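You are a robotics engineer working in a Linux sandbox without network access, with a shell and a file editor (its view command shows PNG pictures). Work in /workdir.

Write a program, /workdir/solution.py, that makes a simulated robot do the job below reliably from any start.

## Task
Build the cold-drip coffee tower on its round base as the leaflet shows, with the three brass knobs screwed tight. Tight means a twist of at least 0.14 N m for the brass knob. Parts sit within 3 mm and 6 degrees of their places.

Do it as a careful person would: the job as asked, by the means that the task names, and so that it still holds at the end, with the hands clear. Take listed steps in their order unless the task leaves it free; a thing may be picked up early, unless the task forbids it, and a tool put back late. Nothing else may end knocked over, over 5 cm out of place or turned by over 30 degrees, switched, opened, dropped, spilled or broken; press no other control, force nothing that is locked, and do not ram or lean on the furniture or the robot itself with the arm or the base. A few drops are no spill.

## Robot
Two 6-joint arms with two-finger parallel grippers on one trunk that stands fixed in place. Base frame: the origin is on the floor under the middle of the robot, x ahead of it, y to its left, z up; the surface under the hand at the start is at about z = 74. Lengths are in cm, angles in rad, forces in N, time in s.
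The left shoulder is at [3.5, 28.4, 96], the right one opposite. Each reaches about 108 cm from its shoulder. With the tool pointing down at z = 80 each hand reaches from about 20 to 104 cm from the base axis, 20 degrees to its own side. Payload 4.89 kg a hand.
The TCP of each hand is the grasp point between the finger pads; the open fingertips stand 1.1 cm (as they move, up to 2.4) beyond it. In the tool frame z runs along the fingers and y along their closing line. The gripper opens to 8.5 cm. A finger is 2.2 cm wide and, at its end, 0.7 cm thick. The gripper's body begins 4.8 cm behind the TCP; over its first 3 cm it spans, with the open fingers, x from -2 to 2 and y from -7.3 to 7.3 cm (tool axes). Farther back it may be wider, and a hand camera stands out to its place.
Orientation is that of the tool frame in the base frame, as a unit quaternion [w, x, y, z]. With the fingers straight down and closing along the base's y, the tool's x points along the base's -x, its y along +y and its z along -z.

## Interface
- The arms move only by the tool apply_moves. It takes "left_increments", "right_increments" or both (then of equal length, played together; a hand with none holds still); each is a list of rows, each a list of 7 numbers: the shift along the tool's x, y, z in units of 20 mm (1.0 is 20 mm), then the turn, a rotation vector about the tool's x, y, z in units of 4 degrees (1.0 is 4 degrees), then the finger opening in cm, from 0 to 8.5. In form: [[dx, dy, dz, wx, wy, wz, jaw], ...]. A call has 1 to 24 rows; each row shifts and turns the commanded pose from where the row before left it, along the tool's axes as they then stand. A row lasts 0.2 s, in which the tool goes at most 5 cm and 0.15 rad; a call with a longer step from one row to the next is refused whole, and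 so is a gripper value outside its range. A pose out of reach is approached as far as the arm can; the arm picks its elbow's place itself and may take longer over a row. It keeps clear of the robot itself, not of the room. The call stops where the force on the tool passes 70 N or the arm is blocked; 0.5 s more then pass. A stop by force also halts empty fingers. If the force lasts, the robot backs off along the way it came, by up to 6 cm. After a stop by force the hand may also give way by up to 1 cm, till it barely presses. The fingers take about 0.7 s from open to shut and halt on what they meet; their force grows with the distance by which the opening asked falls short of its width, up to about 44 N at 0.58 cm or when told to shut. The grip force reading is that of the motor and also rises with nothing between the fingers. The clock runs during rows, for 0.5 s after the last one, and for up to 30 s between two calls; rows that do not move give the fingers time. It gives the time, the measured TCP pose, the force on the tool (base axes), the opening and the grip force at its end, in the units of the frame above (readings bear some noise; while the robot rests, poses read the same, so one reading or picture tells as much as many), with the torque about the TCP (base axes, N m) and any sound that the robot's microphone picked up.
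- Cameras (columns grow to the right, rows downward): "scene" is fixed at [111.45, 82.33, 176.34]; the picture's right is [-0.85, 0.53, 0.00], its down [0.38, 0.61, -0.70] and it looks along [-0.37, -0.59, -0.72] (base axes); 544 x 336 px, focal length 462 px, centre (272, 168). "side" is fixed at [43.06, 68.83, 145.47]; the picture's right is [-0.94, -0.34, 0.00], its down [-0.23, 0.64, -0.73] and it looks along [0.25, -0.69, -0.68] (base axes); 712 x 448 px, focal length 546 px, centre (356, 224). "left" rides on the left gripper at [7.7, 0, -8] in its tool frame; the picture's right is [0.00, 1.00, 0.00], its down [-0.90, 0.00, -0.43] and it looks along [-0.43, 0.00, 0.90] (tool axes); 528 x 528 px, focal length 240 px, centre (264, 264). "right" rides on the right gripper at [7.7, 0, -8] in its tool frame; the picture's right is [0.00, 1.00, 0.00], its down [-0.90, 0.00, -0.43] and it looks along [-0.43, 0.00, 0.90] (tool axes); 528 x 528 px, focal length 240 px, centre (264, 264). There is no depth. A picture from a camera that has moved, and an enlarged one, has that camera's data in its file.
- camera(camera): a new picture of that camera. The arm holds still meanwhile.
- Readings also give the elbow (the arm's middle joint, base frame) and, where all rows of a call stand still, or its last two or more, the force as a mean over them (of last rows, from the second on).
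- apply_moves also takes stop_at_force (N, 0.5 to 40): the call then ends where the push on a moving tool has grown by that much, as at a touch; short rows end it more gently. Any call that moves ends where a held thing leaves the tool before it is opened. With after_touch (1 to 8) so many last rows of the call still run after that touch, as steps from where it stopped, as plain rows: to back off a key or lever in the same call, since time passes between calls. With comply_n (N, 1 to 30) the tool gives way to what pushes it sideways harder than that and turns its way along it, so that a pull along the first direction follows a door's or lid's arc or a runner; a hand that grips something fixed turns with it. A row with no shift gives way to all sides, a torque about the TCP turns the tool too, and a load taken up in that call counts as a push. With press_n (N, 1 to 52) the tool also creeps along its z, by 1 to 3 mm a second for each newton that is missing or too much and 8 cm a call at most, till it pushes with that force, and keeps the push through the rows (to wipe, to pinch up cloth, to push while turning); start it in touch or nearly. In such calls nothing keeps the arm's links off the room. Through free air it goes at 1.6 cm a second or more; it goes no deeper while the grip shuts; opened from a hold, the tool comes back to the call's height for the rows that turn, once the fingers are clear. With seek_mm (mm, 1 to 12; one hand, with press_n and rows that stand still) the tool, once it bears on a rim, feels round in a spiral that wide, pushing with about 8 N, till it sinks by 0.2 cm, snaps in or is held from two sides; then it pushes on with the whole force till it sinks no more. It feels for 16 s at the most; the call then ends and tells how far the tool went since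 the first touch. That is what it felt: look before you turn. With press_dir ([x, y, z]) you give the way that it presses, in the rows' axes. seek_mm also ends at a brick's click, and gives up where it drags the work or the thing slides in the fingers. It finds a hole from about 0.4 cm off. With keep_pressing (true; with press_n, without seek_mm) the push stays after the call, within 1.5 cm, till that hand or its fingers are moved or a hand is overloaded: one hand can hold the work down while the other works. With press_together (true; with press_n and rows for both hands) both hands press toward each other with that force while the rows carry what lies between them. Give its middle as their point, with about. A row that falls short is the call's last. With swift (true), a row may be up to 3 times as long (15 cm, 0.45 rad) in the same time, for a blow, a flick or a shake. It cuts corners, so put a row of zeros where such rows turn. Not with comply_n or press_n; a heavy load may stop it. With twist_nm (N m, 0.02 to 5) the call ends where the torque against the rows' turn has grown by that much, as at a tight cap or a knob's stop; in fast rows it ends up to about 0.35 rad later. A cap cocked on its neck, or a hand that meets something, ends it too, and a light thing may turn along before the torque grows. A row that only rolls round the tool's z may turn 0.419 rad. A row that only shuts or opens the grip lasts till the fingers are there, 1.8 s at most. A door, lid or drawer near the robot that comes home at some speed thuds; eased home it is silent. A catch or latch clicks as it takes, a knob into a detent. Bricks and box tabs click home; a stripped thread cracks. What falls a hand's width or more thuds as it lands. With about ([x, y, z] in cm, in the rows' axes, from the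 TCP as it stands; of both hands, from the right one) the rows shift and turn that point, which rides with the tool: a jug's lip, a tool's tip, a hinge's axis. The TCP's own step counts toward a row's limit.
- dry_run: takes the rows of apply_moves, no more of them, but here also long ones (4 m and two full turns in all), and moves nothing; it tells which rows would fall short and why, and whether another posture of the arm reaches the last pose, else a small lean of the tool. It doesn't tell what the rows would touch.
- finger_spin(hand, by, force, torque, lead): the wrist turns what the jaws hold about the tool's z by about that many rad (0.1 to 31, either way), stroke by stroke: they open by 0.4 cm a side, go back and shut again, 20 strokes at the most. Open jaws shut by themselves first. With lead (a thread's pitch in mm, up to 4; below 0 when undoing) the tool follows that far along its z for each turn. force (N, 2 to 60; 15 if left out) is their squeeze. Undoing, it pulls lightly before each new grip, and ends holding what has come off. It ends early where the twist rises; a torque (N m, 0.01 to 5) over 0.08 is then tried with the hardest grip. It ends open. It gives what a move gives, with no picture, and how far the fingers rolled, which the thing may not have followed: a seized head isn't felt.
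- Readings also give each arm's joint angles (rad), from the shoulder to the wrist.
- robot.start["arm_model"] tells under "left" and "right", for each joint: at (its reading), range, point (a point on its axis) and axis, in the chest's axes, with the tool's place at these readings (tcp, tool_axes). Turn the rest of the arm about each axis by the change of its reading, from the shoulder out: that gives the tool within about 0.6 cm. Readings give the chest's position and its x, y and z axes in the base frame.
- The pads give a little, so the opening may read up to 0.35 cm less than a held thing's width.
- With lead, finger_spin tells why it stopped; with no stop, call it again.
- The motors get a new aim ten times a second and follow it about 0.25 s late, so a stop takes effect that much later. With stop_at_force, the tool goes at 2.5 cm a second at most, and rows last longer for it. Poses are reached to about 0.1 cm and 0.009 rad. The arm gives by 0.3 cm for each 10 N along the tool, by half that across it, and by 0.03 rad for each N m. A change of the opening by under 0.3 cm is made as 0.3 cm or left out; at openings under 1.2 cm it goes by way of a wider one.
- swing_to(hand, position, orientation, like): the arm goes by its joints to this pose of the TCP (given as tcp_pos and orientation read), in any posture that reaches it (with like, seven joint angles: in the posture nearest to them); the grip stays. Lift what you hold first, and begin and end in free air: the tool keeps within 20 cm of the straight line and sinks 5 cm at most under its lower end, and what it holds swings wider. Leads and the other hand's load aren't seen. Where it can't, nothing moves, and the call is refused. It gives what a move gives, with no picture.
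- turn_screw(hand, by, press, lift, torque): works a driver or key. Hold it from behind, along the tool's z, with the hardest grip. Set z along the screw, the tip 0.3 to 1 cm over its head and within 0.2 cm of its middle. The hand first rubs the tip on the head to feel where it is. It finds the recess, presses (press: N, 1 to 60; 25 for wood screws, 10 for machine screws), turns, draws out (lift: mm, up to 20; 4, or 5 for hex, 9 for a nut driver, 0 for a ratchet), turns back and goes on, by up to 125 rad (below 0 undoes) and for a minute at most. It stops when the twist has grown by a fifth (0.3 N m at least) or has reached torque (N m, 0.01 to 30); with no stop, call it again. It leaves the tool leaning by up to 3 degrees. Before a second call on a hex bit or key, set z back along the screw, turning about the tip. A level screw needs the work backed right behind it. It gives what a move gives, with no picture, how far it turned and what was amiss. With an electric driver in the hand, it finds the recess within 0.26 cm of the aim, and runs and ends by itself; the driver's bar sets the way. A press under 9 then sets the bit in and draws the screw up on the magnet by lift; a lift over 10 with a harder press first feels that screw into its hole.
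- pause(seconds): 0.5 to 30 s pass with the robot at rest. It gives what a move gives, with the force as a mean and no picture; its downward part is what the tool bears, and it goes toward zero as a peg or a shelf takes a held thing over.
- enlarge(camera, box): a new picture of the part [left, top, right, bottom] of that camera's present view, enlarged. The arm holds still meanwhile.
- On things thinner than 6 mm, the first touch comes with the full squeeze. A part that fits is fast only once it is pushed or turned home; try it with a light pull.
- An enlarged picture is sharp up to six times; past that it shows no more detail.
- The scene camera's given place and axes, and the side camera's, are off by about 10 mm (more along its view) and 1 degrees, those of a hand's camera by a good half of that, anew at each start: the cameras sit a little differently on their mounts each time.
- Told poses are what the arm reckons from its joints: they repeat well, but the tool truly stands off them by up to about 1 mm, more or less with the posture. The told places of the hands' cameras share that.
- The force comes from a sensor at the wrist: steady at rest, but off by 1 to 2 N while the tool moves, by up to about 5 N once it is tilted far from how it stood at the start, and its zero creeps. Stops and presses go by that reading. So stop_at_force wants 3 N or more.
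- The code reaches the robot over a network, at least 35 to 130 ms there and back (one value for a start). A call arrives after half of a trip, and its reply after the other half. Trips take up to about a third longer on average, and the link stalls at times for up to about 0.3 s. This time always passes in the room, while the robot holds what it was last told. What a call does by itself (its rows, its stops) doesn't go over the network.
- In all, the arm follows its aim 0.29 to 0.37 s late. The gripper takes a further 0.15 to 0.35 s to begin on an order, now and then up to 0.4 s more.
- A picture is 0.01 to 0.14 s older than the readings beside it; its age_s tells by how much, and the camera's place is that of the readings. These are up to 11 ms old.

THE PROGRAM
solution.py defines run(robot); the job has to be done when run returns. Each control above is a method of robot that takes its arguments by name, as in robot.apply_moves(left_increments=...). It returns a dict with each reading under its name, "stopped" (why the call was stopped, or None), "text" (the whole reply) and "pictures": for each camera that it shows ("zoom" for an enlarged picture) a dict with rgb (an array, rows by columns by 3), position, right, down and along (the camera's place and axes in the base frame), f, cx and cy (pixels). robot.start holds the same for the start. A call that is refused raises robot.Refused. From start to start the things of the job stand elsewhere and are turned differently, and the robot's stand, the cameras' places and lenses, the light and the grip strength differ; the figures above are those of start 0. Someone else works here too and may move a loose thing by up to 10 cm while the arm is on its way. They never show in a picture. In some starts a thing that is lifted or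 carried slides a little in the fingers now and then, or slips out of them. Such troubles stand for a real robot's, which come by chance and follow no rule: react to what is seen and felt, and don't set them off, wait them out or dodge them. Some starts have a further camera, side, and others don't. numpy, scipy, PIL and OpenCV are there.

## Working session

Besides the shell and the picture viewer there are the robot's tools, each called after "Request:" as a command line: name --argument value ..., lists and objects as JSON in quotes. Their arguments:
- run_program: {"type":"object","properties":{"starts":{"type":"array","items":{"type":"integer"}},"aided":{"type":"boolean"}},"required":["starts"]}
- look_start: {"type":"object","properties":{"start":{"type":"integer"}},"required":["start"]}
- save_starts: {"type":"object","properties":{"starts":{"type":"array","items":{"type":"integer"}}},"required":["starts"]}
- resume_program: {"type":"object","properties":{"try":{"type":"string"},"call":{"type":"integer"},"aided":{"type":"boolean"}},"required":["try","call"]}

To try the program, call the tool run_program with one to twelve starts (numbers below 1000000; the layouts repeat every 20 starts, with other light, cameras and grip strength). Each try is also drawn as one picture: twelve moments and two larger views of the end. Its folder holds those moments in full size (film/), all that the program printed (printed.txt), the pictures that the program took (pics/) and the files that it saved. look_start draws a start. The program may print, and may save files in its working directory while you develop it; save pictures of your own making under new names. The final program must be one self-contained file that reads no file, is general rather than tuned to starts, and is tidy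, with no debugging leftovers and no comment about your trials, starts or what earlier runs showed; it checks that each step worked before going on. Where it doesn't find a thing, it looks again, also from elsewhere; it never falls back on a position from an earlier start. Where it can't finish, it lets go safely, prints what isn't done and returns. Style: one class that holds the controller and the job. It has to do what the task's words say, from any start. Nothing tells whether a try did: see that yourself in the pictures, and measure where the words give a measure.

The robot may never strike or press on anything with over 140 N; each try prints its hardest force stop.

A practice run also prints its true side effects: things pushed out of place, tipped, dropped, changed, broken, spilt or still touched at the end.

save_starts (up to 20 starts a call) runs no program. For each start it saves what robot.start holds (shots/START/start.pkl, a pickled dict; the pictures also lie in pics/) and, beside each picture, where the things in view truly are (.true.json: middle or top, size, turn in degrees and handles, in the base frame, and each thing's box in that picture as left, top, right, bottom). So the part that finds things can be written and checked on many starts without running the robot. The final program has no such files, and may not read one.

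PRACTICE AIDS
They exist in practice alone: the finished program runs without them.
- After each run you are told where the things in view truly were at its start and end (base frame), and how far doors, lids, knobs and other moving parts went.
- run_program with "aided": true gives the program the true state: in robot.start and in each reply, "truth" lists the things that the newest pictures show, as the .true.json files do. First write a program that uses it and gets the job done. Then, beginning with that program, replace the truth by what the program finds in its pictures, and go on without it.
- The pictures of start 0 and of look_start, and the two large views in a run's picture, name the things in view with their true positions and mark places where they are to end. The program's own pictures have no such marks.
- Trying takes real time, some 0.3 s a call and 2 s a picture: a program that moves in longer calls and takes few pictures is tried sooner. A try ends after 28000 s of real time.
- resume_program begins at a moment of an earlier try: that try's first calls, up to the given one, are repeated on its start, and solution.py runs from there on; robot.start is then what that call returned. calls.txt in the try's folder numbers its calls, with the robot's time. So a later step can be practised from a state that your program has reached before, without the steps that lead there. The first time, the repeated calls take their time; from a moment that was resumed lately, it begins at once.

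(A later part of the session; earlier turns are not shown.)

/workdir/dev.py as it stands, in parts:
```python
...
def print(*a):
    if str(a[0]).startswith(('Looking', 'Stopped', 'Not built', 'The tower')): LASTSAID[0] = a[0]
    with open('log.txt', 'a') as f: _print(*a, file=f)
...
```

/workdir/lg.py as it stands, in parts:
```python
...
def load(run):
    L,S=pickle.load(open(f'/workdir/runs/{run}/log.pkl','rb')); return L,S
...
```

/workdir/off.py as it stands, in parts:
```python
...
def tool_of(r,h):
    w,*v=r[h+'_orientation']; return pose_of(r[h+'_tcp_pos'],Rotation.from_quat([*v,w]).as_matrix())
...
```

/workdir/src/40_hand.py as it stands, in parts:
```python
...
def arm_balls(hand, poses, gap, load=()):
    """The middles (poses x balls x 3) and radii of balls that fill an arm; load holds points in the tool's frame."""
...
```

```bash
cd /workdir && cat dev.py off.py build.sh sm.sh rec.sh lg.py res.py drops.py ed.py
```

```text
# ================= development only
import pickle, time, traceback, base64, zlib
np.set_printoptions(precision=2, suppress=True, linewidth=200)
LOG = []; STATES = {}
_print = print
LASTSAID = ['']
def print(*a):
    if str(a[0]).startswith(('Looking', 'Stopped', 'Not built', 'The tower')): LASTSAID[0] = a[0]
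    with open('log.txt', 'a') as f: _print(*a, file=f)
class Spy:
    def __init__(s, robot):
        s.r, s.start, s.n, s.Refused = robot, robot.start, 0, robot.Refused
        if 'left_orientation' not in s.start: s.start = pickle.loads(zlib.decompress(base64.b64decode(STATE[1])))['reading']
    def __getattr__(s, name):
        def f(**kw):
            t0 = time.time(); r = getattr(s.r, name)(**kw); s.n += 1; r['real'] = time.time() - t0
            h = kw.get('hand') or ('left' if 'left_increments' in kw else 'right')
            LOG.append(('call', s.n, name, kw, {k: v for k, v in r.items() if k != 'pictures'}))
            extra = [l for l in r['text'].split('\n') if not any(l.startswith(p) for p in ('t:', 'left_', 'right_', 'chest', 'left joints', 'right joints'))]
            if name not in ('enlarge', 'camera') and (r['stopped'] or extra or name != 'apply_moves' or 'press_n' in kw):
                print('   #%d %s %s z%.2f F%s gap%.2f %s %s' % (s.n, name[:6], {k: v for k, v in kw.items() if 'incr' not in k and k != 'press_dir'}, r[h + '_tcp_pos'][2], r[h + '_ft_force'], r[h + '_finger_gap'], (r['stopped'] or '')[:18], ' | '.join(e for e in extra if 'changed by as much' not in e)[:400]))
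            return r
        return f
_fit = fit
def fit(views, form, pose, prior, *a, **k):
    out = _fit(views, form, pose, prior, *a, **k)
    if QUIET[0] == 0 and views:
        name = next((n for n in SHAPES if SHAPES[n] is form), '?')
        LOG.append(('fit', [dict((x, y) for x, y in vars(v).items() if x != 'image') for v in views], name, pose, out, prior, a, k.get('frame'), [(t.name, t.pose) for t in k.get('screens', ())]))
        d = out[0] @ inverse(pose)
        print('      fit %s %s q%.2f d%s r%s' % (name, [v.n for v in views], out[1], (out[0][:3, 3] - pose[:3, 3]) * 10, np.degrees(turn_vector(d)).round(1)))
    return out
_fs = fit_shelf
def fit_shelf(views, form, pose, screens):
    QUIET[0] += 1; out = _fs(views, form, pose, screens); QUIET[0] -= 1
    fit(views, form, out[0], FIXED, (0.1,), screens=screens); return out
_fj = fit_jointly
def fit_jointly(own, side, unknowns, screens, *a):
    before = [u[0].pose for u in unknowns]; s0 = side.pose
    _fj(own, side, unknowns, screens, *a)
    for (p, prior, frame), b in zip(unknowns, before):
        LOG.append(('fit', [dict((x, y) for x, y in vars(v).items() if x != 'image') for v in (own, side)], p.name, b, (p.pose, p.trust), prior, a, frame, [(t.name, t.pose) for t in screens if t is not p]))
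    p = unknowns[0][0]
    print('      joint %s [%d, %d] q%.2f d%s r%s' % (p.name, own.n, side.n, p.trust, (p.pose - before[0])[:3, 3] * 10, np.degrees(turn_vector(p.pose @ inverse(before[0]))).round(1)), ' '.join('%.2f' % u[0].trust for u in unknowns[1:]))
QUIET = [0]; INSP = [0]; CATCH = [0]
def hush(name):
    f = getattr(TowerBuilder, name)
    def g(self, *a, **k):
        QUIET[0] += 1
        try: return f(self, *a, **k)
        finally: QUIET[0] -= 1
    setattr(TowerBuilder, name, g)
for _n in ('find_base', 'identify', 'read_layout', 'measure', 'find_tower', 'look_near'): hush(_n)
def say(p): return '%s mid%s axis%s q%.2f' % (p.name, middle_of(p).round(1), p.pose[:3, 2].round(2), p.trust)
class Dev(TowerBuilder):
    def look(self, *a, **k):
        v = TowerBuilder.look(self, *a, **k); v.n = self.robot.n
        LOG.append(('view', dict((x, y) for x, y in vars(v).items() if x != 'image')))
        return v
    def identify(self, views, grid):
        before = list(self.loose); d = TowerBuilder.identify(self, views, grid)
        print('identify', [v.n for v in views], ' '.join('%s%s%.2f' % (p.name[:5], p.pose[:2, 3].round(1), p.trust) for p in self.loose if not any(p is q for q in before)), 'MISSING', self.missing(), ' '.join('%s%s%.2f' % (p.name[:5], p.pose[:2, 3].round(), p.trust) for p in d[:3]))
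        return d
    def views_of(self, *a):
        self.lastviews = TowerBuilder.views_of(self, *a); return self.lastviews
    def look_near(self, name, place, *a):
        t = time.process_time(); p = TowerBuilder.look_near(self, name, place, *a); vs = vars(self).pop('lastviews')
        LOG.append(('fit', [dict((x, y) for x, y in vars(v).items() if x != 'image') for v in vs], p.name, p.pose, (p.pose, p.trust), None, place, None, [(t.name, t.pose) for t in self.things()]))
        print('  NEAR', place.round(1), [v.n for v in vs], say(p), 'cpu %.0f' % (time.process_time() - t)); return p
    def search(self, views):
        print('  SEARCH', [v.n for v in views], self.missing()); self.save(); TowerBuilder.search(self, views)
    def calibrate(self, hand, *a):
        b = TowerBuilder.calibrate(self, hand, *a); print('calib', hand, b.pose[:3, 3], '%.2f' % b.trust); return b
    def relocate(self, part):
        self.save(); print('  RELOCATE at', self.robot.n, say(part)); ok = TowerBuilder.relocate(self, part)
        if not ok: print('  NO WAY')
        return ok
    def plan_drag(self, part):
        p = TowerBuilder.plan_drag(self, part)
        if p: print('  DRAG', p.hand, '%.1f' % p.grade, np.degrees(steering(p.hand, p.tool)[3:]).round(), p.shift)
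        return p
    def pick(self, p, *a):
        s = steering(p.hand, p.part.pose @ p.grip); e = steering(p.hand, p.goal @ p.grip)
        print('== %s #%d t%.0f cpu%.0f %s grade %.1f pick %s lean %s yaw %.0f goal %s axis %s lean %s yaw %.0f' % (p.part.name, self.robot.n, self.reading['t'], time.process_time(), p.hand, p.grade, s[:3].round(1), np.degrees(s[3:5]).round(), np.degrees(s[5]), p.goal[:3, 3].round(1), p.goal[:3, 2].round(1), np.degrees(e[3:5]).round(), np.degrees(e[5])))
        TowerBuilder.pick(self, p, *a)
    def inspect(self):
        INSP[0] = 1
        try: TowerBuilder.inspect(self)
        finally: INSP[0] = 0
    def check(self, hand, part, step):
        CATCH[0] *= INSP[0]; TowerBuilder.check(self, hand, part, step); e = inverse(seat_on(self.tower, step)) @ part.pose
        print('   %s %s q%.2f mm%s lean %.1f' % ('inspect' if INSP[0] else 'CHECK', part.name, part.trust, e[:3, 3] * 10, np.degrees(lean_of(e))), '' if step.number in self.tower else 'REJECTED')
    def take_stock(self):
        self.save(); print('STOCK at', self.robot.n, LASTSAID[0])
        for c in ('scene',): self.robot.camera(camera=c)
        if any(w in LASTSAID[0] for w in HALT):
            for c in ('left', 'right'): self.robot.camera(camera=c)
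            raise SystemError('halt ' + LASTSAID[0])
        TowerBuilder.take_stock(self)
    def measure(self, hand, step, widely):
        p = self.held[hand]; before = p.in_tool
        TowerBuilder.measure(self, hand, step, widely)
        d = p.in_tool @ inverse(before); c = (tip_length(self.gap(hand)) - HOLDS[p.name].depth) * Z
        shift, r = (carry(d, c) - c) * 10, np.degrees(turn_vector(d))
        print('    %s hand %s q%.2f mm%s r%s' % ('SLID' if norm(shift) > 2.5 or norm(r) > 2 else '    ', p.name, p.trust, shift.round(1), r.round(1)))
    def find_tower(self):
        b = self.tower[0].pose; TowerBuilder.find_tower(self); print('tower moved', (self.tower[0].pose - b)[:3, 3])
    def save(self):
        STATES[self.robot.n] = pickle.dumps({k: slim(v) for k, v in vars(self).items() if k not in ('robot', 'lastviews', 'reading', 'find_base')} | {'reading': {k: v for k, v in self.reading.items() if k != 'pictures'}})
    def advance(self, step):
        self.save()
        if step.number > LAST or time.time() - T0 > LIMIT: raise SystemError('last')
        TowerBuilder.advance(self, step)
    def travel(self, hand, goal, *a):
        p = self.held[hand]; n = self.steps_left()[0].number if self.tower and self.steps_left() else 0
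        if p and n in DROPS and STEPS[n].name == p.name: self.share = DROPS.pop(n)
        TowerBuilder.travel(self, hand, goal, *a)
    def play(self, hand, poses, **o):
        if 'share' in vars(self):
            share = vars(self).pop('share'); rows = rows_through([*poses, poses[-1]], 0.0); k = int(share * len(rows)); p = self.held[hand]
            rows += [[0] * 7 for _ in range(max(k + 8 - len(rows), 0))]
            for r in rows[k:k + 3]: r[6] = min(HOLDS[p.name].width + 0.6, 8.5)
            print('FORCED DROP', p.name, 'row', k, 'of', len(rows), poses[min(k, len(poses) - 1)][:3, 3].round())
            for i in range(0, len(rows), 24): self.reading = self.robot.apply_moves(**{hand + '_increments': rows[i:i + 24]})
            self.aim[hand] = self.tool(hand); self.held[hand] = None
            raise RuntimeError(f"the {p.name} slipped out of the fingers")
        return TowerBuilder.play(self, hand, poses, **o)
    def feel_down(self, hand, *a):
        ok = TowerBuilder.feel_down(self, hand, *a); step = self.steps_left()[0]
        if self.held[hand] and self.held[hand].name == step.name and self.over_tower((self.tool(hand) @ self.held[hand].in_tool)[:3, 3]):
            h = self.over_seat(hand, step); print('      over seat %.2f' % h, 'CAUGHT ' + step.name if not ok and h > step.home else '')
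            CATCH[0] += not ok and h > step.home
            if CATCH[0] > 16: raise SystemError('too many catches')
        return ok
    def set_jaw(self, hand, o):
        TowerBuilder.set_jaw(self, hand, o)
        if o == 0: print('      gap %.2f F%s' % (self.gap(hand), self.reading[hand + '_ft_force']))
    def let_go(self, hand, part):
        if self.held[hand] and part.name == self.steps_left()[0].name: print('      release over seat %.2f' % self.over_seat(hand, self.steps_left()[0]))
        TowerBuilder.let_go(self, hand, part)
def slim(v):
    if isinstance(v, dict): return {k: slim(x) for k, x in v.items()}
    if isinstance(v, np.ndarray) and v.size > 9999: return v.astype(bool)
    if isinstance(v, list): return [slim(x) for x in v]
    if isinstance(v, Record) and hasattr(v, 'form'): return Record(**{**vars(v), 'form': None})
    return v
HALT = (); STATE = None; LAST = 99; DROPS = {}; T0 = time.time(); LIMIT = 5400
def RESUME(b): pass
def SETUP(b): pass
def revive(b):
    if isinstance(b.tower, list):
        b.tower = dict(enumerate(b.tower)); vars(b).pop('lost', None); b.failed_grips = []; b.wary = False; old = True
    else: old = False
    b.clutter = None if b.clutter is None else b.clutter.astype(np.float32)
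    for p in b.things() + [p for p in b.held.values() if p]: p.form = SHAPES[p.name]
    for part in b.loose if old else (): b.clutter[norm((b.whole_table() - middle_of(part))[..., :2]) < spread_of(part) + 1] = bool(part.form.sockets)
MANY = {}
def run(robot):
    global STATE, LAST
    if MANY: *STATE, LAST = MANY[min(MANY, key=lambda k: norm(np.subtract(k, [*robot.start['left_tcp_pos'], *robot.start['right_tcp_pos']])))]
    b = Dev(Spy(robot)); t = time.time()
    try:
        SETUP(b)
        if STATE:
            n, blob = STATE; b.robot.n = n
            vars(b).update(pickle.loads(zlib.decompress(base64.b64decode(blob)))); revive(b)
            b.find_base = lambda: None
            RESUME(b)
        b.run()
    except SystemError as e: print('ended:', e); _print('ended:', e)
    except Exception: print(traceback.format_exc()); _print(traceback.format_exc()[-150:])
    print('calls', b.robot.n, 'real %.0f s' % (time.time() - t), 'cpu %.0f' % time.process_time())
    pickle.dump((LOG, STATES), open('log.pkl', 'wb'))
from lg import *
import lg, dv
exec(open('/workdir/src/50_builder.py').read(), vars(dv))
from dv import *
def state(run,n=None):
    L,S=load(run); n=max(S) if n is None else n
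    b=TowerBuilder.__new__(TowerBuilder); vars(b).update(pickle.loads(S[n]))
    old=isinstance(b.tower,list)
    if old: b.tower=dict(enumerate(b.tower)); b.failed_grips=[]; b.wary=False
    for p in b.things()+getattr(b,'lost',[])+[p for p in b.held.values() if p]: p.form=SHAPES[p.name]
    if getattr(b,'clutter',None) is not None: b.clutter=b.clutter.astype(np.float32)
    for part in b.loose if old else (): b.clutter[norm((b.whole_table() - middle_of(part))[..., :2]) < spread_of(part) + 1] = bool(part.form.sockets)
    return b,L
def getviews(run,L,ns,b):
    V=views(run,L); out=[]
    for n in ns:
        v=view_of(run,V[n]); v.pose=v.told@b.mount[v.hand]; v.table=b.table_tint[v.hand]; out.append(v)
    return out
def say(p): return '%s mid%s axis%s q%.2f' % (p.name, middle_of(p).round(1), p.pose[:3, 2].round(2), p.trust)
def sayplan(p):
    if not p: return None
    s = steering(p.hand, p.part.pose @ p.grip); e = steering(p.hand, p.goal @ p.grip)
    return '%s %s grade %.1f grip z%.1f tilt %.0f pick %s lean %s yaw %.0f goal %s axis %s lean %s yaw %.0f' % (p.part.name, p.hand, p.grade, p.grip[2,3], np.degrees(np.arccos(-p.grip[2,2])), s[:3].round(1), np.degrees(s[3:5]).round(), np.degrees(s[5]), p.goal[:3, 3].round(1), p.goal[:3, 2].round(1), np.degrees(e[3:5]).round(), np.degrees(e[5]))
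def tool_of(r,h):
    w,*v=r[h+'_orientation']; return pose_of(r[h+'_tcp_pos'],Rotation.from_quat([*v,w]).as_matrix())
def paths_of(L,lo,hi):
    last=None
    for e in L:
        if e[0]=='call' and 'left_orientation' in e[4]:
            if last and lo<=e[1]<=hi and e[2]=='apply_moves':
                h='left' if 'left_increments' in e[3] else 'right'; P=[tool_of(last,h)]
                for r in e[3][h+'_increments']: P.append(P[-1]@pose_of(2*np.array(r[:3]),turn(np.radians(4*np.array(r[3:6])))))
                yield e[1],h,np.array(P),e[4]
            last=e[4]
#!/bin/bash
cd /workdir; cat src/[0-9]*.py "$@" > solution.py; python3 -m py_compile solution.py && echo built
#!/bin/bash
# summary of a run's logs
for d in /workdir/runs/$1_start*; do echo "--- $(basename $d): $(grep -c CHECK $d/log.txt) checks; caught: $(grep -o 'CAUGHT.*' $d/log.txt | cut -c8- | uniq -c | tr -s ' \n' ' ')"; grep -a "^Looking\|^Stopped\|^Not built\|^The tower\|SLID\|Error\|^calls\|^ended" $d/log.txt | uniq | cut -c1-150 | head -${2:-12}; done
#!/bin/bash
# recoveries in a run: from each trouble to the next CHECK
awk '/^FORCED|^Looking/{on=1} on&&/FORCED|NEAR|RELOC|DRAG|NO WAY|^Looking|^Stopped|REJECTED|CHECK|^==|CAUGHT|SLID/{print} /tower moved/&&!/0\. 0\. 0\./{print} /CHECK/&&!/REJ/{on=0}' /workdir/runs/$1/log.txt | sed 's/ cpu[ 0-9]*/ /; s/  */ /g; s/-0\. /0 /g; s/\. / /g; s/\.\]/]/g; s/\[ /[/g' | cut -c1-150 | head -${2:-40}
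from dv import *
import functools
@functools.cache
def load(run):
    L,S=pickle.load(open(f'/workdir/runs/{run}/log.pkl','rb')); return L,S
import functools,os
@functools.cache
def paths(run):
    ns=[e[1] for e in load(run)[0] if e[0]=='call' and e[2]=='enlarge']
    fs=sorted(glob.glob(f'/workdir/runs/{run}/pics/*_zoom.png'),key=lambda f:int(os.path.basename(f).split('_')[0]))
    if len(fs)!=len(ns): print('count',len(fs),len(ns))
    return dict(zip(ns[::-1],fs[::-1]))
def path_of(run,n): return paths(run)[n]
def view_of(run,d):
    v=Record(**d); v.rgb=np.array(Image.open(path_of(run,v.n)).convert('RGB')); v.image=colour_planes(v.rgb); return v
def views(run,L): return {e[1]['n']:e[1] for e in L if e[0]=='view'}
def show(run,ns,w=None,cols=4,scale=1):
    L,S=load(run); ims=[]
    for n in ns:
        fs=[e for e in L if e[0]=='fit' and any(v['n']==n for v in e[1])]
        if not fs: ims.append(view_of(run,views(run,L)[n]).rgb); continue
        a=None
        for e in fs:
            v=view_of(run,[v for v in e[1] if v['n']==n][0])
            if a is not None: v.rgb=a
            a=draw(v,[(SHAPES[e[2]],e[4][0])],1,[part_at(*t) for t in e[8]])
        ims.append(a)
    grid([i[::-1,::-1] for i in ims],min(cols,len(ims)),w=w)
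if __name__=='__main__':
    import sys; show(sys.argv[1],[int(x) for x in sys.argv[2:]],cols=3 if len(sys.argv)<9 else 4,w=None if len(sys.argv)<9 else 440)
#!/usr/bin/env python3
# res.py "extra code" RUN CALL LAST [RUN CALL LAST ...]
import sys,pickle,zlib,base64,subprocess
a=sys.argv[2:]; out=''
for run,n,last in zip(a[::3],a[1::3],a[2::3]):
    L,S=pickle.load(open(f'runs/{run}/log.pkl','rb')); n=int(n); r=pickle.loads(S[n])['reading']
    blob=base64.b64encode(zlib.compress(S[n])).decode()
    out+='MANY[%r] = (%d, %r, %s)\n'%(tuple(map(float,(*r['left_tcp_pos'],*r['right_tcp_pos']))),n,blob,last) if len(a)>3 else 'STATE = (%d, %r); LAST = %s\n'%(n,blob,last)
open('/tmp/o.py','w').write(out+sys.argv[1]+'\n')
subprocess.run(['./build.sh','dev.py','/tmp/o.py'])
#!/usr/bin/env python3
# drops.py "{start: {step: share}}" ["extra code"]  (starts must be in shots/)
import sys,pickle,subprocess
D=eval(sys.argv[1]); out='PLANNED = {}\n'
for s,d in D.items():
    r=pickle.load(open(f'shots/{s}/start.pkl','rb')); out+='PLANNED[%r] = %r\n'%(tuple(map(float,(*r['left_tcp_pos'],*r['right_tcp_pos']))),d)
out+='''def SETUP(b):
    for k, d in PLANNED.items():
        if norm(np.subtract(k, [*b.reading['left_tcp_pos'], *b.reading['right_tcp_pos']])) < 1: DROPS.update(d); print('drops', d)
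'''
open('/tmp/o.py','w').write(out+(sys.argv[2] if len(sys.argv)>2 else '')+'\n')
subprocess.run(['./build.sh','dev.py','/tmp/o.py'])
def sub(p,pairs):
    s=open(p).read()
    for a,b in pairs:
        assert a in s,a
        s=s.replace(a,b)
    open(p,'w').write(s)
```

```bash
cd /workdir && cp -r src src_ctx8 && grep -an "^==\|^Looking\|^Stopped\|RELOC\|NEAR\|DRAG\|SEARCH\|REJECTED\|STOCK\|SLID" runs/027_start414/log.txt | cut -c1-200 | tail -50; tail -22 runs/027_start414/log.txt | cut -c1-250
```

```text
7:== coaster #56 t137 cpu27 right grade 16.3 pick [ 85.5 -18.2  76.4] lean [ 0. -0.] yaw 20 goal [ 67.9 -16.3  76. ] axis [0. 0. 1.] lean [0. 0.] yaw 16
23:== carafe #79 t165 cpu28 right grade 17.5 pick [ 58.2 -30.9  80.6] lean [ 0. -0.] yaw -0 goal [ 67.8 -16.2  77.2] axis [0. 0. 1.] lean [-0.  0.] yaw 16
39:== funnel #100 t194 cpu30 left grade 16.1 pick [ 52.  -19.9  76.9] lean [0. 0.] yaw -80 goal [ 67.8 -16.1  83.8] axis [0. 0. 1.] lean [0. 0.] yaw -24
45:    SLID hand funnel q0.69 mm[ 0.6 -0.6  1.2] r[-0.   2.5 -0. ]
54:== long post #124 t226 cpu32 left grade 15.8 pick [56.8 10.  89. ] lean [0. 0.] yaw -90 goal [ 65.1 -10.6  75.3] axis [-0. -0.  1.] lean [0. 0.] yaw -64
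71:== long post #146 t256 cpu34 left grade 15.5 pick [56.8 16.  89. ] lean [0. 0.] yaw -90 goal [ 64.4 -21.3  75.3] axis [-0.  0.  1.] lean [ 0. -0.] yaw -34
88:== long post #171 t294 cpu38 left grade 15.5 pick [56.6 22.  89.2] lean [-0. -8.] yaw 0 goal [ 74.2 -16.7  75.2] axis [-0.  0.  1.] lean [-0. -8.] yaw -4
119:   inspect long post q0.20 mm[1.5  0.9  1.77] lean 1.0 REJECTED
123:Looking again: the long post has left its place.
124:STOCK at 207 Looking again: the long post has left its place.
141:  SEARCH [222, 224, 226, 228, 230, 232] ['long post']
142:  NEAR [ 70.2 -29.   74. ] [235, 237, 239] long post mid[ 72.  -26.6  75. ] axis[-0.93 -0.37  0.  ] q0.67 cpu 30
143:== long post #240 t411 cpu77 right grade 6.6 pick [ 65.9 -29.1  76.7] lean [ -0. -37.] yaw 22 goal [ 64.3 -21.3  75.2] axis [0. 0. 1.] lean [-0. 53.] yaw -34
181:== middle shelf #282 t466 cpu83 left grade 17.4 pick [75.1 24.  77.5] lean [-0.  1.] yaw 2 goal [ 67.8 -16.2  88.9] axis [0. 0. 1.] lean [0. 0.] yaw -24
203:== brew cylinder #308 t511 cpu92 right grade 17.5 pick [ 70.2 -57.7  82. ] lean [0. 0.] yaw 0 goal [ 68.  -16.2  86.8] axis [0. 0. 1.] lean [0. 0.] yaw 16
209:    SLID hand brew cylinder q0.63 mm[ 0.9  0.1 -2.8] r[ 0.2 -0.   0. ]
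220:== basket #334 t558 cpu96 left grade 16.1 pick [ 49.1 -28.   80.9] lean [0. 0.] yaw -40 goal [ 67.9 -16.1  89.9] axis [0. 0. 1.] lean [0. 0.] yaw -24
237:== shower disk #361 t609 cpu100 right grade 16.6 pick [ 49.4 -42.8  77. ] lean [-0.  0.] yaw 0 goal [ 68.  -16.2  95.9] axis [0. 0. 1.] lean [0. 0.] yaw 16
242:Looking again: the shower disk slipped out of the fingers.
243:STOCK at 371 Looking again: the shower disk slipped out of the fingers.
252:  SEARCH [385, 387, 389, 391, 393, 395] ['shower disk']
253:  NEAR [100. -44.  74.] [398, 400, 402] shower disk mid[ 95.6 -40.6  78.9] axis[-0.59  0.71  0.38] q0.40 cpu 5
254:  NEAR [96.8 -2.8 74. ] [405, 407, 409] shower disk mid[97.  -5.6 76.3] axis[-0.89  0.09  0.44] q0.31 cpu 7
255:  NEAR [91.2 29.5 74. ] [411, 413, 415] shower disk mid[92.  31.9 74.8] axis[-0.  0.  1.] q0.09 cpu 5
256:  NEAR [ 67.8 -16.2  90.3] [420, 422, 424] shower disk mid[ 68.  -16.2  95.7] axis[-0.04 -0.02  1.  ] q0.57 cpu 29
257:== shower disk #424 t744 cpu149 right grade 16.1 pick [ 67.9 -16.2  97.9] lean [ 0. -2.] yaw 17 goal [ 67.9 -16.2  95.8] axis [0. 0. 1.] lean [0. 0.] yaw 16
263:    SLID hand shower disk q0.57 mm[-1.7  0.1  1.9] r[-0.  -0.5 -0. ]
272:== short post #448 t805 cpu152 left grade 16.7 pick [50.8 10.  86.3] lean [0. 0.] yaw -90 goal [ 61.6 -15.8  89.2] axis [0. 0. 1.] lean [-0.  0.] yaw -4
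278:    SLID hand short post q0.92 mm[ 0.9 -0.5  5.4] r[-0.1  0.3 -0. ]
289:== short post #473 t844 cpu156 left grade 13.0 pick [50.8 16.3 86.5] lean [  0. -16.] yaw -90 goal [ 70.7 -21.8  89.2] axis [0. 0. 1.] lean [ -0. -16.] yaw -64
306:== short post #497 t885 cpu160 left grade 15.1 pick [50.6 22.  86.5] lean [-0. -8.] yaw 0 goal [ 71.3 -11.1  89.3] axis [0. 0. 1.] lean [-0. -8.] yaw -34
311:Looking again: the short post slipped out of the fingers.
312:STOCK at 508 Looking again: the short post slipped out of the fingers.
329:  SEARCH [528, 530, 532, 534, 536, 538] ['short post']
330:  NEAR [70.  -3.5 74. ] [541, 543, 545] short post mid[71.3 -6.2 75. ] axis[ 0.85 -0.53 -0.  ] q0.67 cpu 37
331:  RELOCATE at 545 short post mid[71.3 -6.2 75. ] axis[ 0.85 -0.53 -0.  ] q0.67
332:== short post #546 t990 cpu231 left grade 7.7 pick [67.  -3.5 76.8] lean [  0. -22.] yaw -32 goal [ 49.  -34.5  75. ] axis [1. 0. 0.] lean [  0. -23.] yaw -0
338:Stopped: row 1 steps farther than a row can; nothing moved.
341:  NEAR [71.5 -6.3 74. ] [572, 574, 576] short post mid[71.4 -6.3 75. ] axis[ 0.85 -0.53 -0.  ] q0.66 cpu 36
   inspect shower disk q0.40 mm[ 0.05 -0.03 -0.35] lean 0.0 
      joint middle shelf [522, 523] q0.87 d[-0.01  0.14 -0.17] r[-0.  0.  0.] 
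      joint short post [522, 523] q0.84 d[-1.81 -0.35 -0.44] r[-0.3  0.2 -0.3] 0.88
   inspect short post q0.84 mm[0.2  0.76 0.79] lean 0.0 
      joint middle shelf [524, 525] q0.86 d[-0.14 -0.19  0.16] r[-0.  0.  0.] 
      joint short post [524, 525] q0.81 d[-0.68 -0.57 -1.18] r[-0.1  0.1  0.3] 0.86
   inspect short post q0.81 mm[-0.65  0.4  -0.08] lean 0.0 
  SEARCH [528, 530, 532, 534, 536, 538] ['short post']
  NEAR [70.  -3.5 74. ] [541, 543, 545] short post mid[71.3 -6.2 75. ] axis[ 0.85 -0.53 -0.  ] q0.67 cpu 37
  RELOCATE at 545 short post mid[71.3 -6.2 75. ] axis[ 0.85 -0.53 -0.  ] q0.67
== short post #546 t990 cpu231 left grade 7.7 pick [67.  -3.5 76.8] lean [  0. -22.] yaw -32 goal [ 49.  -34.5  75. ] axis [1. 0. 0.] lean [  0. -23.] yaw -0
      fit short post [548] q0.83 d[0.66 0.25 0.01] r[-0.  -0.  -0.1]
      fit short post [551] q0.81 d[ 0.86 -0.46  0.01] r[ 0.   0.  -0.3]
      gap 2.00 F[1.6, -0.6, 0.5]
   #556 apply_ {} z116.36 F[1.7, -0.5, -0.7] gap2.00  left hand out of reach, approached as far as the arm can: row 1 (row 1: the arm would meet the other arm; short by 0.3 cm and 0.0 rad)
   #557 apply_ {} z116.12 F[1.9, -1.2, -0.3] gap2.00  left hand out of reach, approached as far as the arm can: row 1 (row 1: the arm would meet the other arm; short by 0.4 cm and 0.0 rad)
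Stopped: row 1 steps farther than a row can; nothing moved.
   #565 apply_ {'stop_at_force': 4.0} z76.85 F[1.8, -0.6, 0.6] gap2.00 stopped in row 18  
      release over seat -14.09
  NEAR [71.5 -6.3 74. ] [572, 574, 576] short post mid[71.4 -6.3 75. ] axis[ 0.85 -0.53 -0.  ] q0.66 cpu 36
Not built in: short post, top shelf, knob, knob, knob, flask, valve stem, flask lid.
calls 578 real 1975 s cpu 270
```

```bash
cd /workdir && tail -32 runs/027_start414/calls.txt | cut -c1-200; ls runs/027_start414
```

```text
547 994.3 s apply_moves
548 994.4 s enlarge
549 995.6 s apply_moves
550 998.1 s apply_moves
551 998.2 s enlarge
552 999.5 s apply_moves
553 1001.0 s apply_moves
554 1002.3 s apply_moves
555 1009.5 s apply_moves
556 1010.4 s apply_moves
557 1011.3 s apply_moves
558 1013.9 s apply_moves
559 1042.3 s apply_moves
560 1043.2 s apply_moves
561 1044.3 s apply_moves
562 1045.4 s apply_moves
563 1046.5 s apply_moves
564 1047.6 s apply_moves
565 1051.7 s apply_moves
566 1053.0 s apply_moves
567 1054.3 s apply_moves
568 1056.0 s apply_moves
569 1057.7 s apply_moves
570 1061.9 s apply_moves
571 1063.6 s apply_moves
572 1063.7 s enlarge
573 1067.1 s apply_moves
574 1067.2 s enlarge
575 1071.2 s apply_moves
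576 1071.2 s enlarge
577 1104.5 s apply_moves
578 1109.9 s apply_moves
calls.txt
film
film.png
log.pkl
log.txt
pics
printed.txt
solution.py
```

```bash
cd /workdir && cat > t90.py <<'E'
from off import *
np.set_printoptions(precision=2,suppress=True,linewidth=200)
run='027_start414'; L,S=load(run)
for e in L:
    if e[0]=='call' and 545<=e[1]<=560 and e[2]=='apply_moves':
        r=e[4]; h='left' if 'left_increments' in e[3] else 'right'
        print(e[1],h,len(e[3][h+'_increments']),r['left_tcp_pos'],r['left_elbow'],r['right_tcp_pos'],r['right_elbow'],r['stopped'], [l for l in r['text'].split('\n') if 'reach' in l])
        T=tool_of(r,'left'); O=tool_of(r,'right')
        m,ra=arm_balls('left',T,2.0); o=arm_balls('right',O,8.5)
        d=cdist(m[0],o[0][0])-o[1]-ra[:,None]; i=np.unravel_index(d.argmin(),d.shape); print('   arm gap %.1f'%d.min(), i, len(ra), m[0][i[0]], o[0][0][i[1]])
E
python3 t90.py
```

```text
546 right 5 [58.2, -5.2, 101.04] [21.91, 31.0, 133.9] [61.84, -38.0, 98.67] [12.29, -43.6, 138.0] None []
   arm gap 24.4 (np.int64(26), np.int64(30)) 50 [ 57.78  -9.85 109.47] [ 61.87 -38.11 109.2 ]
547 left 16 [66.86, -3.48, 80.65] [31.58, 28.8, 127.3] [61.82, -38.0, 98.69] [12.29, -43.6, 138.0] None []
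   arm gap 29.6 (np.int64(26), np.int64(8)) 50 [61.72 -5.62 88.51] [ 57.66 -35.76  98.3 ]
549 left 2 [67.03, -3.45, 80.64] [31.69, 28.81, 127.21] [61.83, -38.0, 98.69] [12.29, -43.6, 138.0] None []
   arm gap 29.7 (np.int64(26), np.int64(8)) 50 [61.89 -5.59 88.5 ] [ 57.67 -35.76  98.3 ]
550 left 9 [67.0, -3.46, 76.84] [33.5, 28.0, 125.21] [61.83, -38.0, 98.69] [12.29, -43.6, 138.0] None []
   arm gap 31.0 (np.int64(26), np.int64(8)) 50 [61.86 -5.6  84.7 ] [ 57.67 -35.76  98.3 ]
552 left 2 [67.09, -3.49, 76.82] [33.5, 28.0, 125.21] [61.83, -38.0, 98.69] [12.29, -43.6, 138.0] None []
   arm gap 31.1 (np.int64(26), np.int64(8)) 50 [61.93 -5.58 84.68] [ 57.67 -35.76  98.3 ]
553 left 1 [67.08, -3.49, 76.82] [33.5, 28.0, 125.21] [61.83, -38.0, 98.69] [12.29, -43.6, 138.0] None []
   arm gap 31.1 (np.int64(26), np.int64(8)) 50 [61.92 -5.58 84.68] [ 57.67 -35.76  98.3 ]
554 left 3 [67.09, -3.53, 80.81] [31.6, 28.91, 127.29] [61.83, -38.0, 98.68] [12.29, -43.6, 138.0] None []
   arm gap 29.6 (np.int64(26), np.int64(8)) 50 [61.93 -5.62 88.67] [ 57.67 -35.76  98.29]
555 left 24 [41.16, -24.56, 116.31] [14.39, 27.21, 135.0] [61.83, -38.02, 98.68] [12.29, -43.6, 138.0] None []
   arm gap 10.9 (np.int64(25), np.int64(38)) 50 [ 37.66 -27.93 122.37] [ 47.18 -42.87 121.41]
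556 left 17 [39.96, -26.4, 116.36] [14.8, 25.6, 134.2] [61.83, -38.01, 98.69] [12.29, -43.6, 138.0] None ['left hand out of reach, approached as far as the arm can: row 1 (row 1: the arm would meet the other arm; short by 0.3 cm and 0.0 rad)']
   arm gap 9.9 (np.int64(25), np.int64(38)) 50 [ 36.68 -29.87 122.48] [ 47.18 -42.87 121.42]
557 left 14 [39.98, -26.42, 116.12] [14.8, 25.6, 134.2] [61.82, -38.03, 98.68] [12.29, -43.6, 138.0] None ['left hand out of reach, approached as far as the arm can: row 1 (row 1: the arm would meet the other arm; short by 0.4 cm and 0.0 rad)']
   arm gap 9.9 (np.int64(25), np.int64(38)) 50 [ 36.71 -29.9  122.24] [ 47.17 -42.88 121.41]
558 left 3 [40.04, -26.44, 120.04] [14.9, 25.5, 134.11] [61.82, -38.03, 98.69] [12.29, -43.6, 138.0] None []
   arm gap 10.4 (np.int64(24), np.int64(38)) 50 [ 38.68 -28.4  122.62] [ 47.17 -42.88 121.42]
559 left 24 [67.1, -3.65, 80.08] [32.0, 28.59, 126.89] [61.82, -38.03, 98.69] [12.29, -43.6, 138.0] None []
   arm gap 29.8 (np.int64(26), np.int64(8)) 50 [61.95 -5.75 87.94] [ 57.66 -35.79  98.3 ]
560 left 1 [67.09, -3.64, 80.08] [32.0, 28.59, 126.89] [61.82, -38.03, 98.68] [12.29, -43.6, 138.0] None []
   arm gap 29.8 (np.int64(26), np.int64(8)) 50 [61.94 -5.74 87.94] [ 57.66 -35.79  98.29]
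```

```bash
cd /workdir && sed -n 71,123p runs/027_start414/log.txt | cut -c1-170
```

```text
== long post #146 t256 cpu34 left grade 15.5 pick [56.8 16.  89. ] lean [0. 0.] yaw -90 goal [ 64.4 -21.3  75.3] axis [-0.  0.  1.] lean [ 0. -0.] yaw -34
      fit long post [148] q0.93 d[0.2  0.95 0.  ] r[-0.   0.   0.1]
      fit long post [151] q0.95 d[-0.12 -0.28  0.  ] r[ 0.   0.  -0.3]
      gap 2.00 F[0.5, 0.1, 0.5]
      joint base [157, 158] q0.80 d[ 0.13 -0.24 -0.37] r[-0.  -0.  -0.1] 
      joint long post [157, 158] q0.89 d[-0.01 -0.12 -0.07] r[ 0.1 -0.1  0. ] 0.80
         hand long post q0.89 mm[ 0.7 -0.6 -0.2] r[-0.1 -0.  -0. ]
      joint base [160, 161] q0.83 d[-0.03  0.41 -0.1 ] r[-0.   0.   0.1] 
      joint long post [160, 161] q0.89 d[-0.03  0.32  0.73] r[ 0.1 -0.   0. ] 0.83
         hand long post q0.89 mm[ 0.2  0.  -0.7] r[-0.1  0.  -0. ]
      over seat 0.49 
   #167 apply_ {'stop_at_force': 5.0} z88.43 F[0.6, -0.1, 1.3] gap2.00 stopped in row 6 ( 
      over seat 0.15 
      release over seat 0.15
      joint base [170, 171] q0.82 d[ 0.09 -0.16 -0.04] r[-0. -0. -0.] 
      joint long post [170, 171] q0.93 d[0.04 0.05 0.79] r[ 0.1  0.  -0.1] 0.82
   CHECK long post q0.93 mm[-0.14 -0.21  0.83] lean 0.0 
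== long post #171 t294 cpu38 left grade 15.5 pick [56.6 22.  89.2] lean [-0. -8.] yaw 0 goal [ 74.2 -16.7  75.2] axis [-0.  0.  1.] lean [-0. -8.] yaw -4
      fit long post [173] q0.95 d[ 0.99  0.77 -0.  ] r[-0.  -0.   0.4]
      fit long post [176] q0.92 d[0.58 0.29 0.  ] r[-0.   0.   0.4]
      gap 2.00 F[0.7, -0.9, 0.5]
      joint base [182, 183] q0.78 d[-0.39 -0.33  0.22] r[-0. -0.  0.] 
      joint long post [182, 183] q0.83 d[ 0.05 -0.08  0.41] r[ 0.  0. -0.] 0.78
         hand long post q0.83 mm[ 0.3 -0.3 -1.1] r[ 0.  -0.1  0. ]
      joint base [185, 186] q0.80 d[-0.15 -0.06  0.08] r[-0.  -0.   0.3] 
      joint long post [185, 186] q0.86 d[-0.14 -0.34  0.17] r[-0.   0.2 -0. ] 0.81
         hand long post q0.86 mm[-0.4 -0.3 -0.1] r[0.  0.2 0. ]
      over seat 0.36 
   #190 apply_ {'stop_at_force': 5.0} z88.50 F[1.4, -0.9, 0.5] gap2.00 stopped in row 6 ( 
      over seat 0.08 
      release over seat 0.08
      joint base [193, 194] q0.82 d[-0.08  0.05 -0.06] r[-0.  0. -0.] 
      joint long post [193, 194] q0.87 d[ 0.    0.28 -0.03] r[-0.   0.  -0.8] 0.82
   CHECK long post q0.87 mm[0.06 0.27 0.06] lean 0.0 
      joint base [196, 197] q0.79 d[-1.07  0.54 -0.28] r[-0.  0. -0.] 
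      joint coaster [196, 197] q0.68 d[-0.35  0.02 -1.09] r[-0.1  0.2 -0. ] 0.79
   inspect coaster q0.68 mm[ 0.93 -0.14  0.46] lean 0.0 
      joint base [198, 199] q0.78 d[-0.02  0.04 -0.04] r[-0.   0.  -0.1] 
      joint carafe [198, 199] q0.60 d[-1.28  1.6  -2.78] r[ 0.8 -0.   0. ] 0.78
   inspect carafe q0.60 mm[ 1.28 -0.36  0.31] lean 0.0 
      joint carafe [200, 201] q0.64 d[ 1.21 -1.2  -0.04] r[ 0.  0. -0.] 
      joint funnel [200, 201] q0.71 d[ 0.12  0.26 -2.33] r[-0.1  0.5  0. ] 0.68
   inspect funnel q0.71 mm[ 0.67 -0.31  0.54] lean 0.0 
      joint base [202, 203] q0.77 d[-0.05 -0.05 -0.06] r[-0.   0.  -0.1] 
      joint long post [202, 203] q0.90 d[-1.54 -0.13 -1.38] r[-0.3  0.1  0. ] 0.78
   inspect long post q0.90 mm[-0.54 -0.04  0.4 ] lean 0.0 
      joint base [204, 205] q0.76 d[-0.07 -0.02  0.12] r[-0.  0. -0.] 
      joint long post [204, 205] q0.20 d[-1.15 -1.68  0.41] r[-0.9  0.4  0.2] 0.76
   inspect long post q0.20 mm[1.5  0.9  1.77] lean 1.0 REJECTED
      joint base [206, 207] q0.77 d[ 0.02 -0.15  0.12] r[-0.   0.  -0.5] 
      joint long post [206, 207] q0.84 d[-1.24  0.47 -0.52] r[-0.   0.1  0. ] 0.78
   inspect long post q0.84 mm[-0.1   0.39  0.42] lean 0.0 
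Looking again: the long post has left its place.
```

```bash
cd /workdir && grep -ah "out of reach" runs/*/log.txt | sed 's/.*approached as far as the arm can: //' | cut -c1-220 | sort | uniq -c | sort -rn | head -30; grep -al "other arm" runs/*/log.txt
```

```text
      7 row 6 (row 6: joint 3 at its end (1 is at the shoulder); short by 0.5 cm and 0.035 rad)
      7 row 1 (row 1: joint 3 at its end (1 is at the shoulder); short by 0.5 cm and 0.017 rad)
      6 row 1 (row 1: the arm would meet the other arm; short by 0.7 cm and 0.017 rad)
      5 row 19 (row 19: the arm would meet the other arm; short by 1.4 cm and 0.052 rad)
      4 row 6 (row 6: joint 3 at its end (1 is at the shoulder); short by 0.7 cm and 0.035 rad)
      3 row 6 (row 6: joint 3 at its end (1 is at the shoulder); short by 0.6 cm and 0.035 rad)
      3 row 24 (row 24: joint 3 at its end (1 is at the shoulder); short by 0.7 cm and 0.035 rad)
      3 row 23 (row 23: joint 3 at its end (1 is at the shoulder); short by 1.0 cm and 0.052 rad)
      3 row 22 (row 22: joint 3 at its end (1 is at the shoulder); short by 1.0 cm and 0.052 rad)
      3 row 1 (row 1: the arm would meet the robot's body; short by 0.5 cm and 0.017 rad)
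      3 row 1 (row 1: the arm would meet the other arm; short by 1.9 cm and 0.122 rad)
      3 row 1 (row 1: joint 3 at its end (1 is at the shoulder); short by 1.6 cm and 0.087 rad)
      2 row 9 (row 9: joint 3 at its end (1 is at the shoulder); short by 1.1 cm and 0.035 rad)
      2 row 23 (row 23: joint 3 at its end (1 is at the shoulder); short by 1.2 cm and 0.035 rad)
      2 row 2 (row 2: joint 3 at its end (1 is at the shoulder); short by 0.9 cm and 0.017 rad)
      2 row 1 (row 1: joint 3 at its end (1 is at the shoulder); short by 0.8 cm and 0.017 rad)
      1 row 9 (row 9: joint 3 at its end (1 is at the shoulder); short by 1.0 cm and 0.035 rad)
      1 row 9 (row 9: joint 3 at its end (1 is at the shoulder); short by 0.9 cm and 0.035 rad)
      1 row 8 (row 8: joint 3 at its end (1 is at the shoulder); short by 0.3 cm and 0.017 rad)
      1 row 6 (row 6: the arm would meet the robot's body; short by 0.7 cm and 0.087 rad)
      1 row 6 (row 6: the arm would meet the other arm; short by 1.3 cm and 0.0 rad)
      1 row 6 (row 6: joint 3 at its end (1 is at the shoulder); short by 0.4 cm and 0.017 rad)
      1 row 5 (row 5: joint 3 at its end (1 is at the shoulder); short by 0.3 cm and 0.017 rad)
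      1 row 3 (row 3: the arm would meet the other arm; short by 2.0 cm and 0.035 rad)
      1 row 3 (row 3: the arm would meet the other arm; short by 1.8 cm and 0.035 rad)
      1 row 3 (row 3: the arm would meet the other arm; short by 1.7 cm and 0.035 rad)
      1 row 23 (row 23: joint 3 at its end (1 is at the shoulder); short by 1.3 cm and 0.052 rad)
      1 row 22 (row 22: joint 3 at its end (1 is at the shoulder); short by 0.4 cm and 0.017 rad)
      1 row 22 (row 22: joint 3 at its end (1 is at the shoulder); short by 0.3 cm and 0.017 rad)
      1 row 21 (row 21: joint 3 at its end (1 is at the shoulder); short by 1.9 cm and 0.052 rad)
runs/024_start309/log.txt
runs/025_start314/log.txt
runs/025_start315/log.txt
runs/027_start414/log.txt
runs/027_start417/log.txt
```

```bash
cd /workdir && python3 lg.py 027_start414 170 171 173 182 183 194
```

```text
(no output)
```

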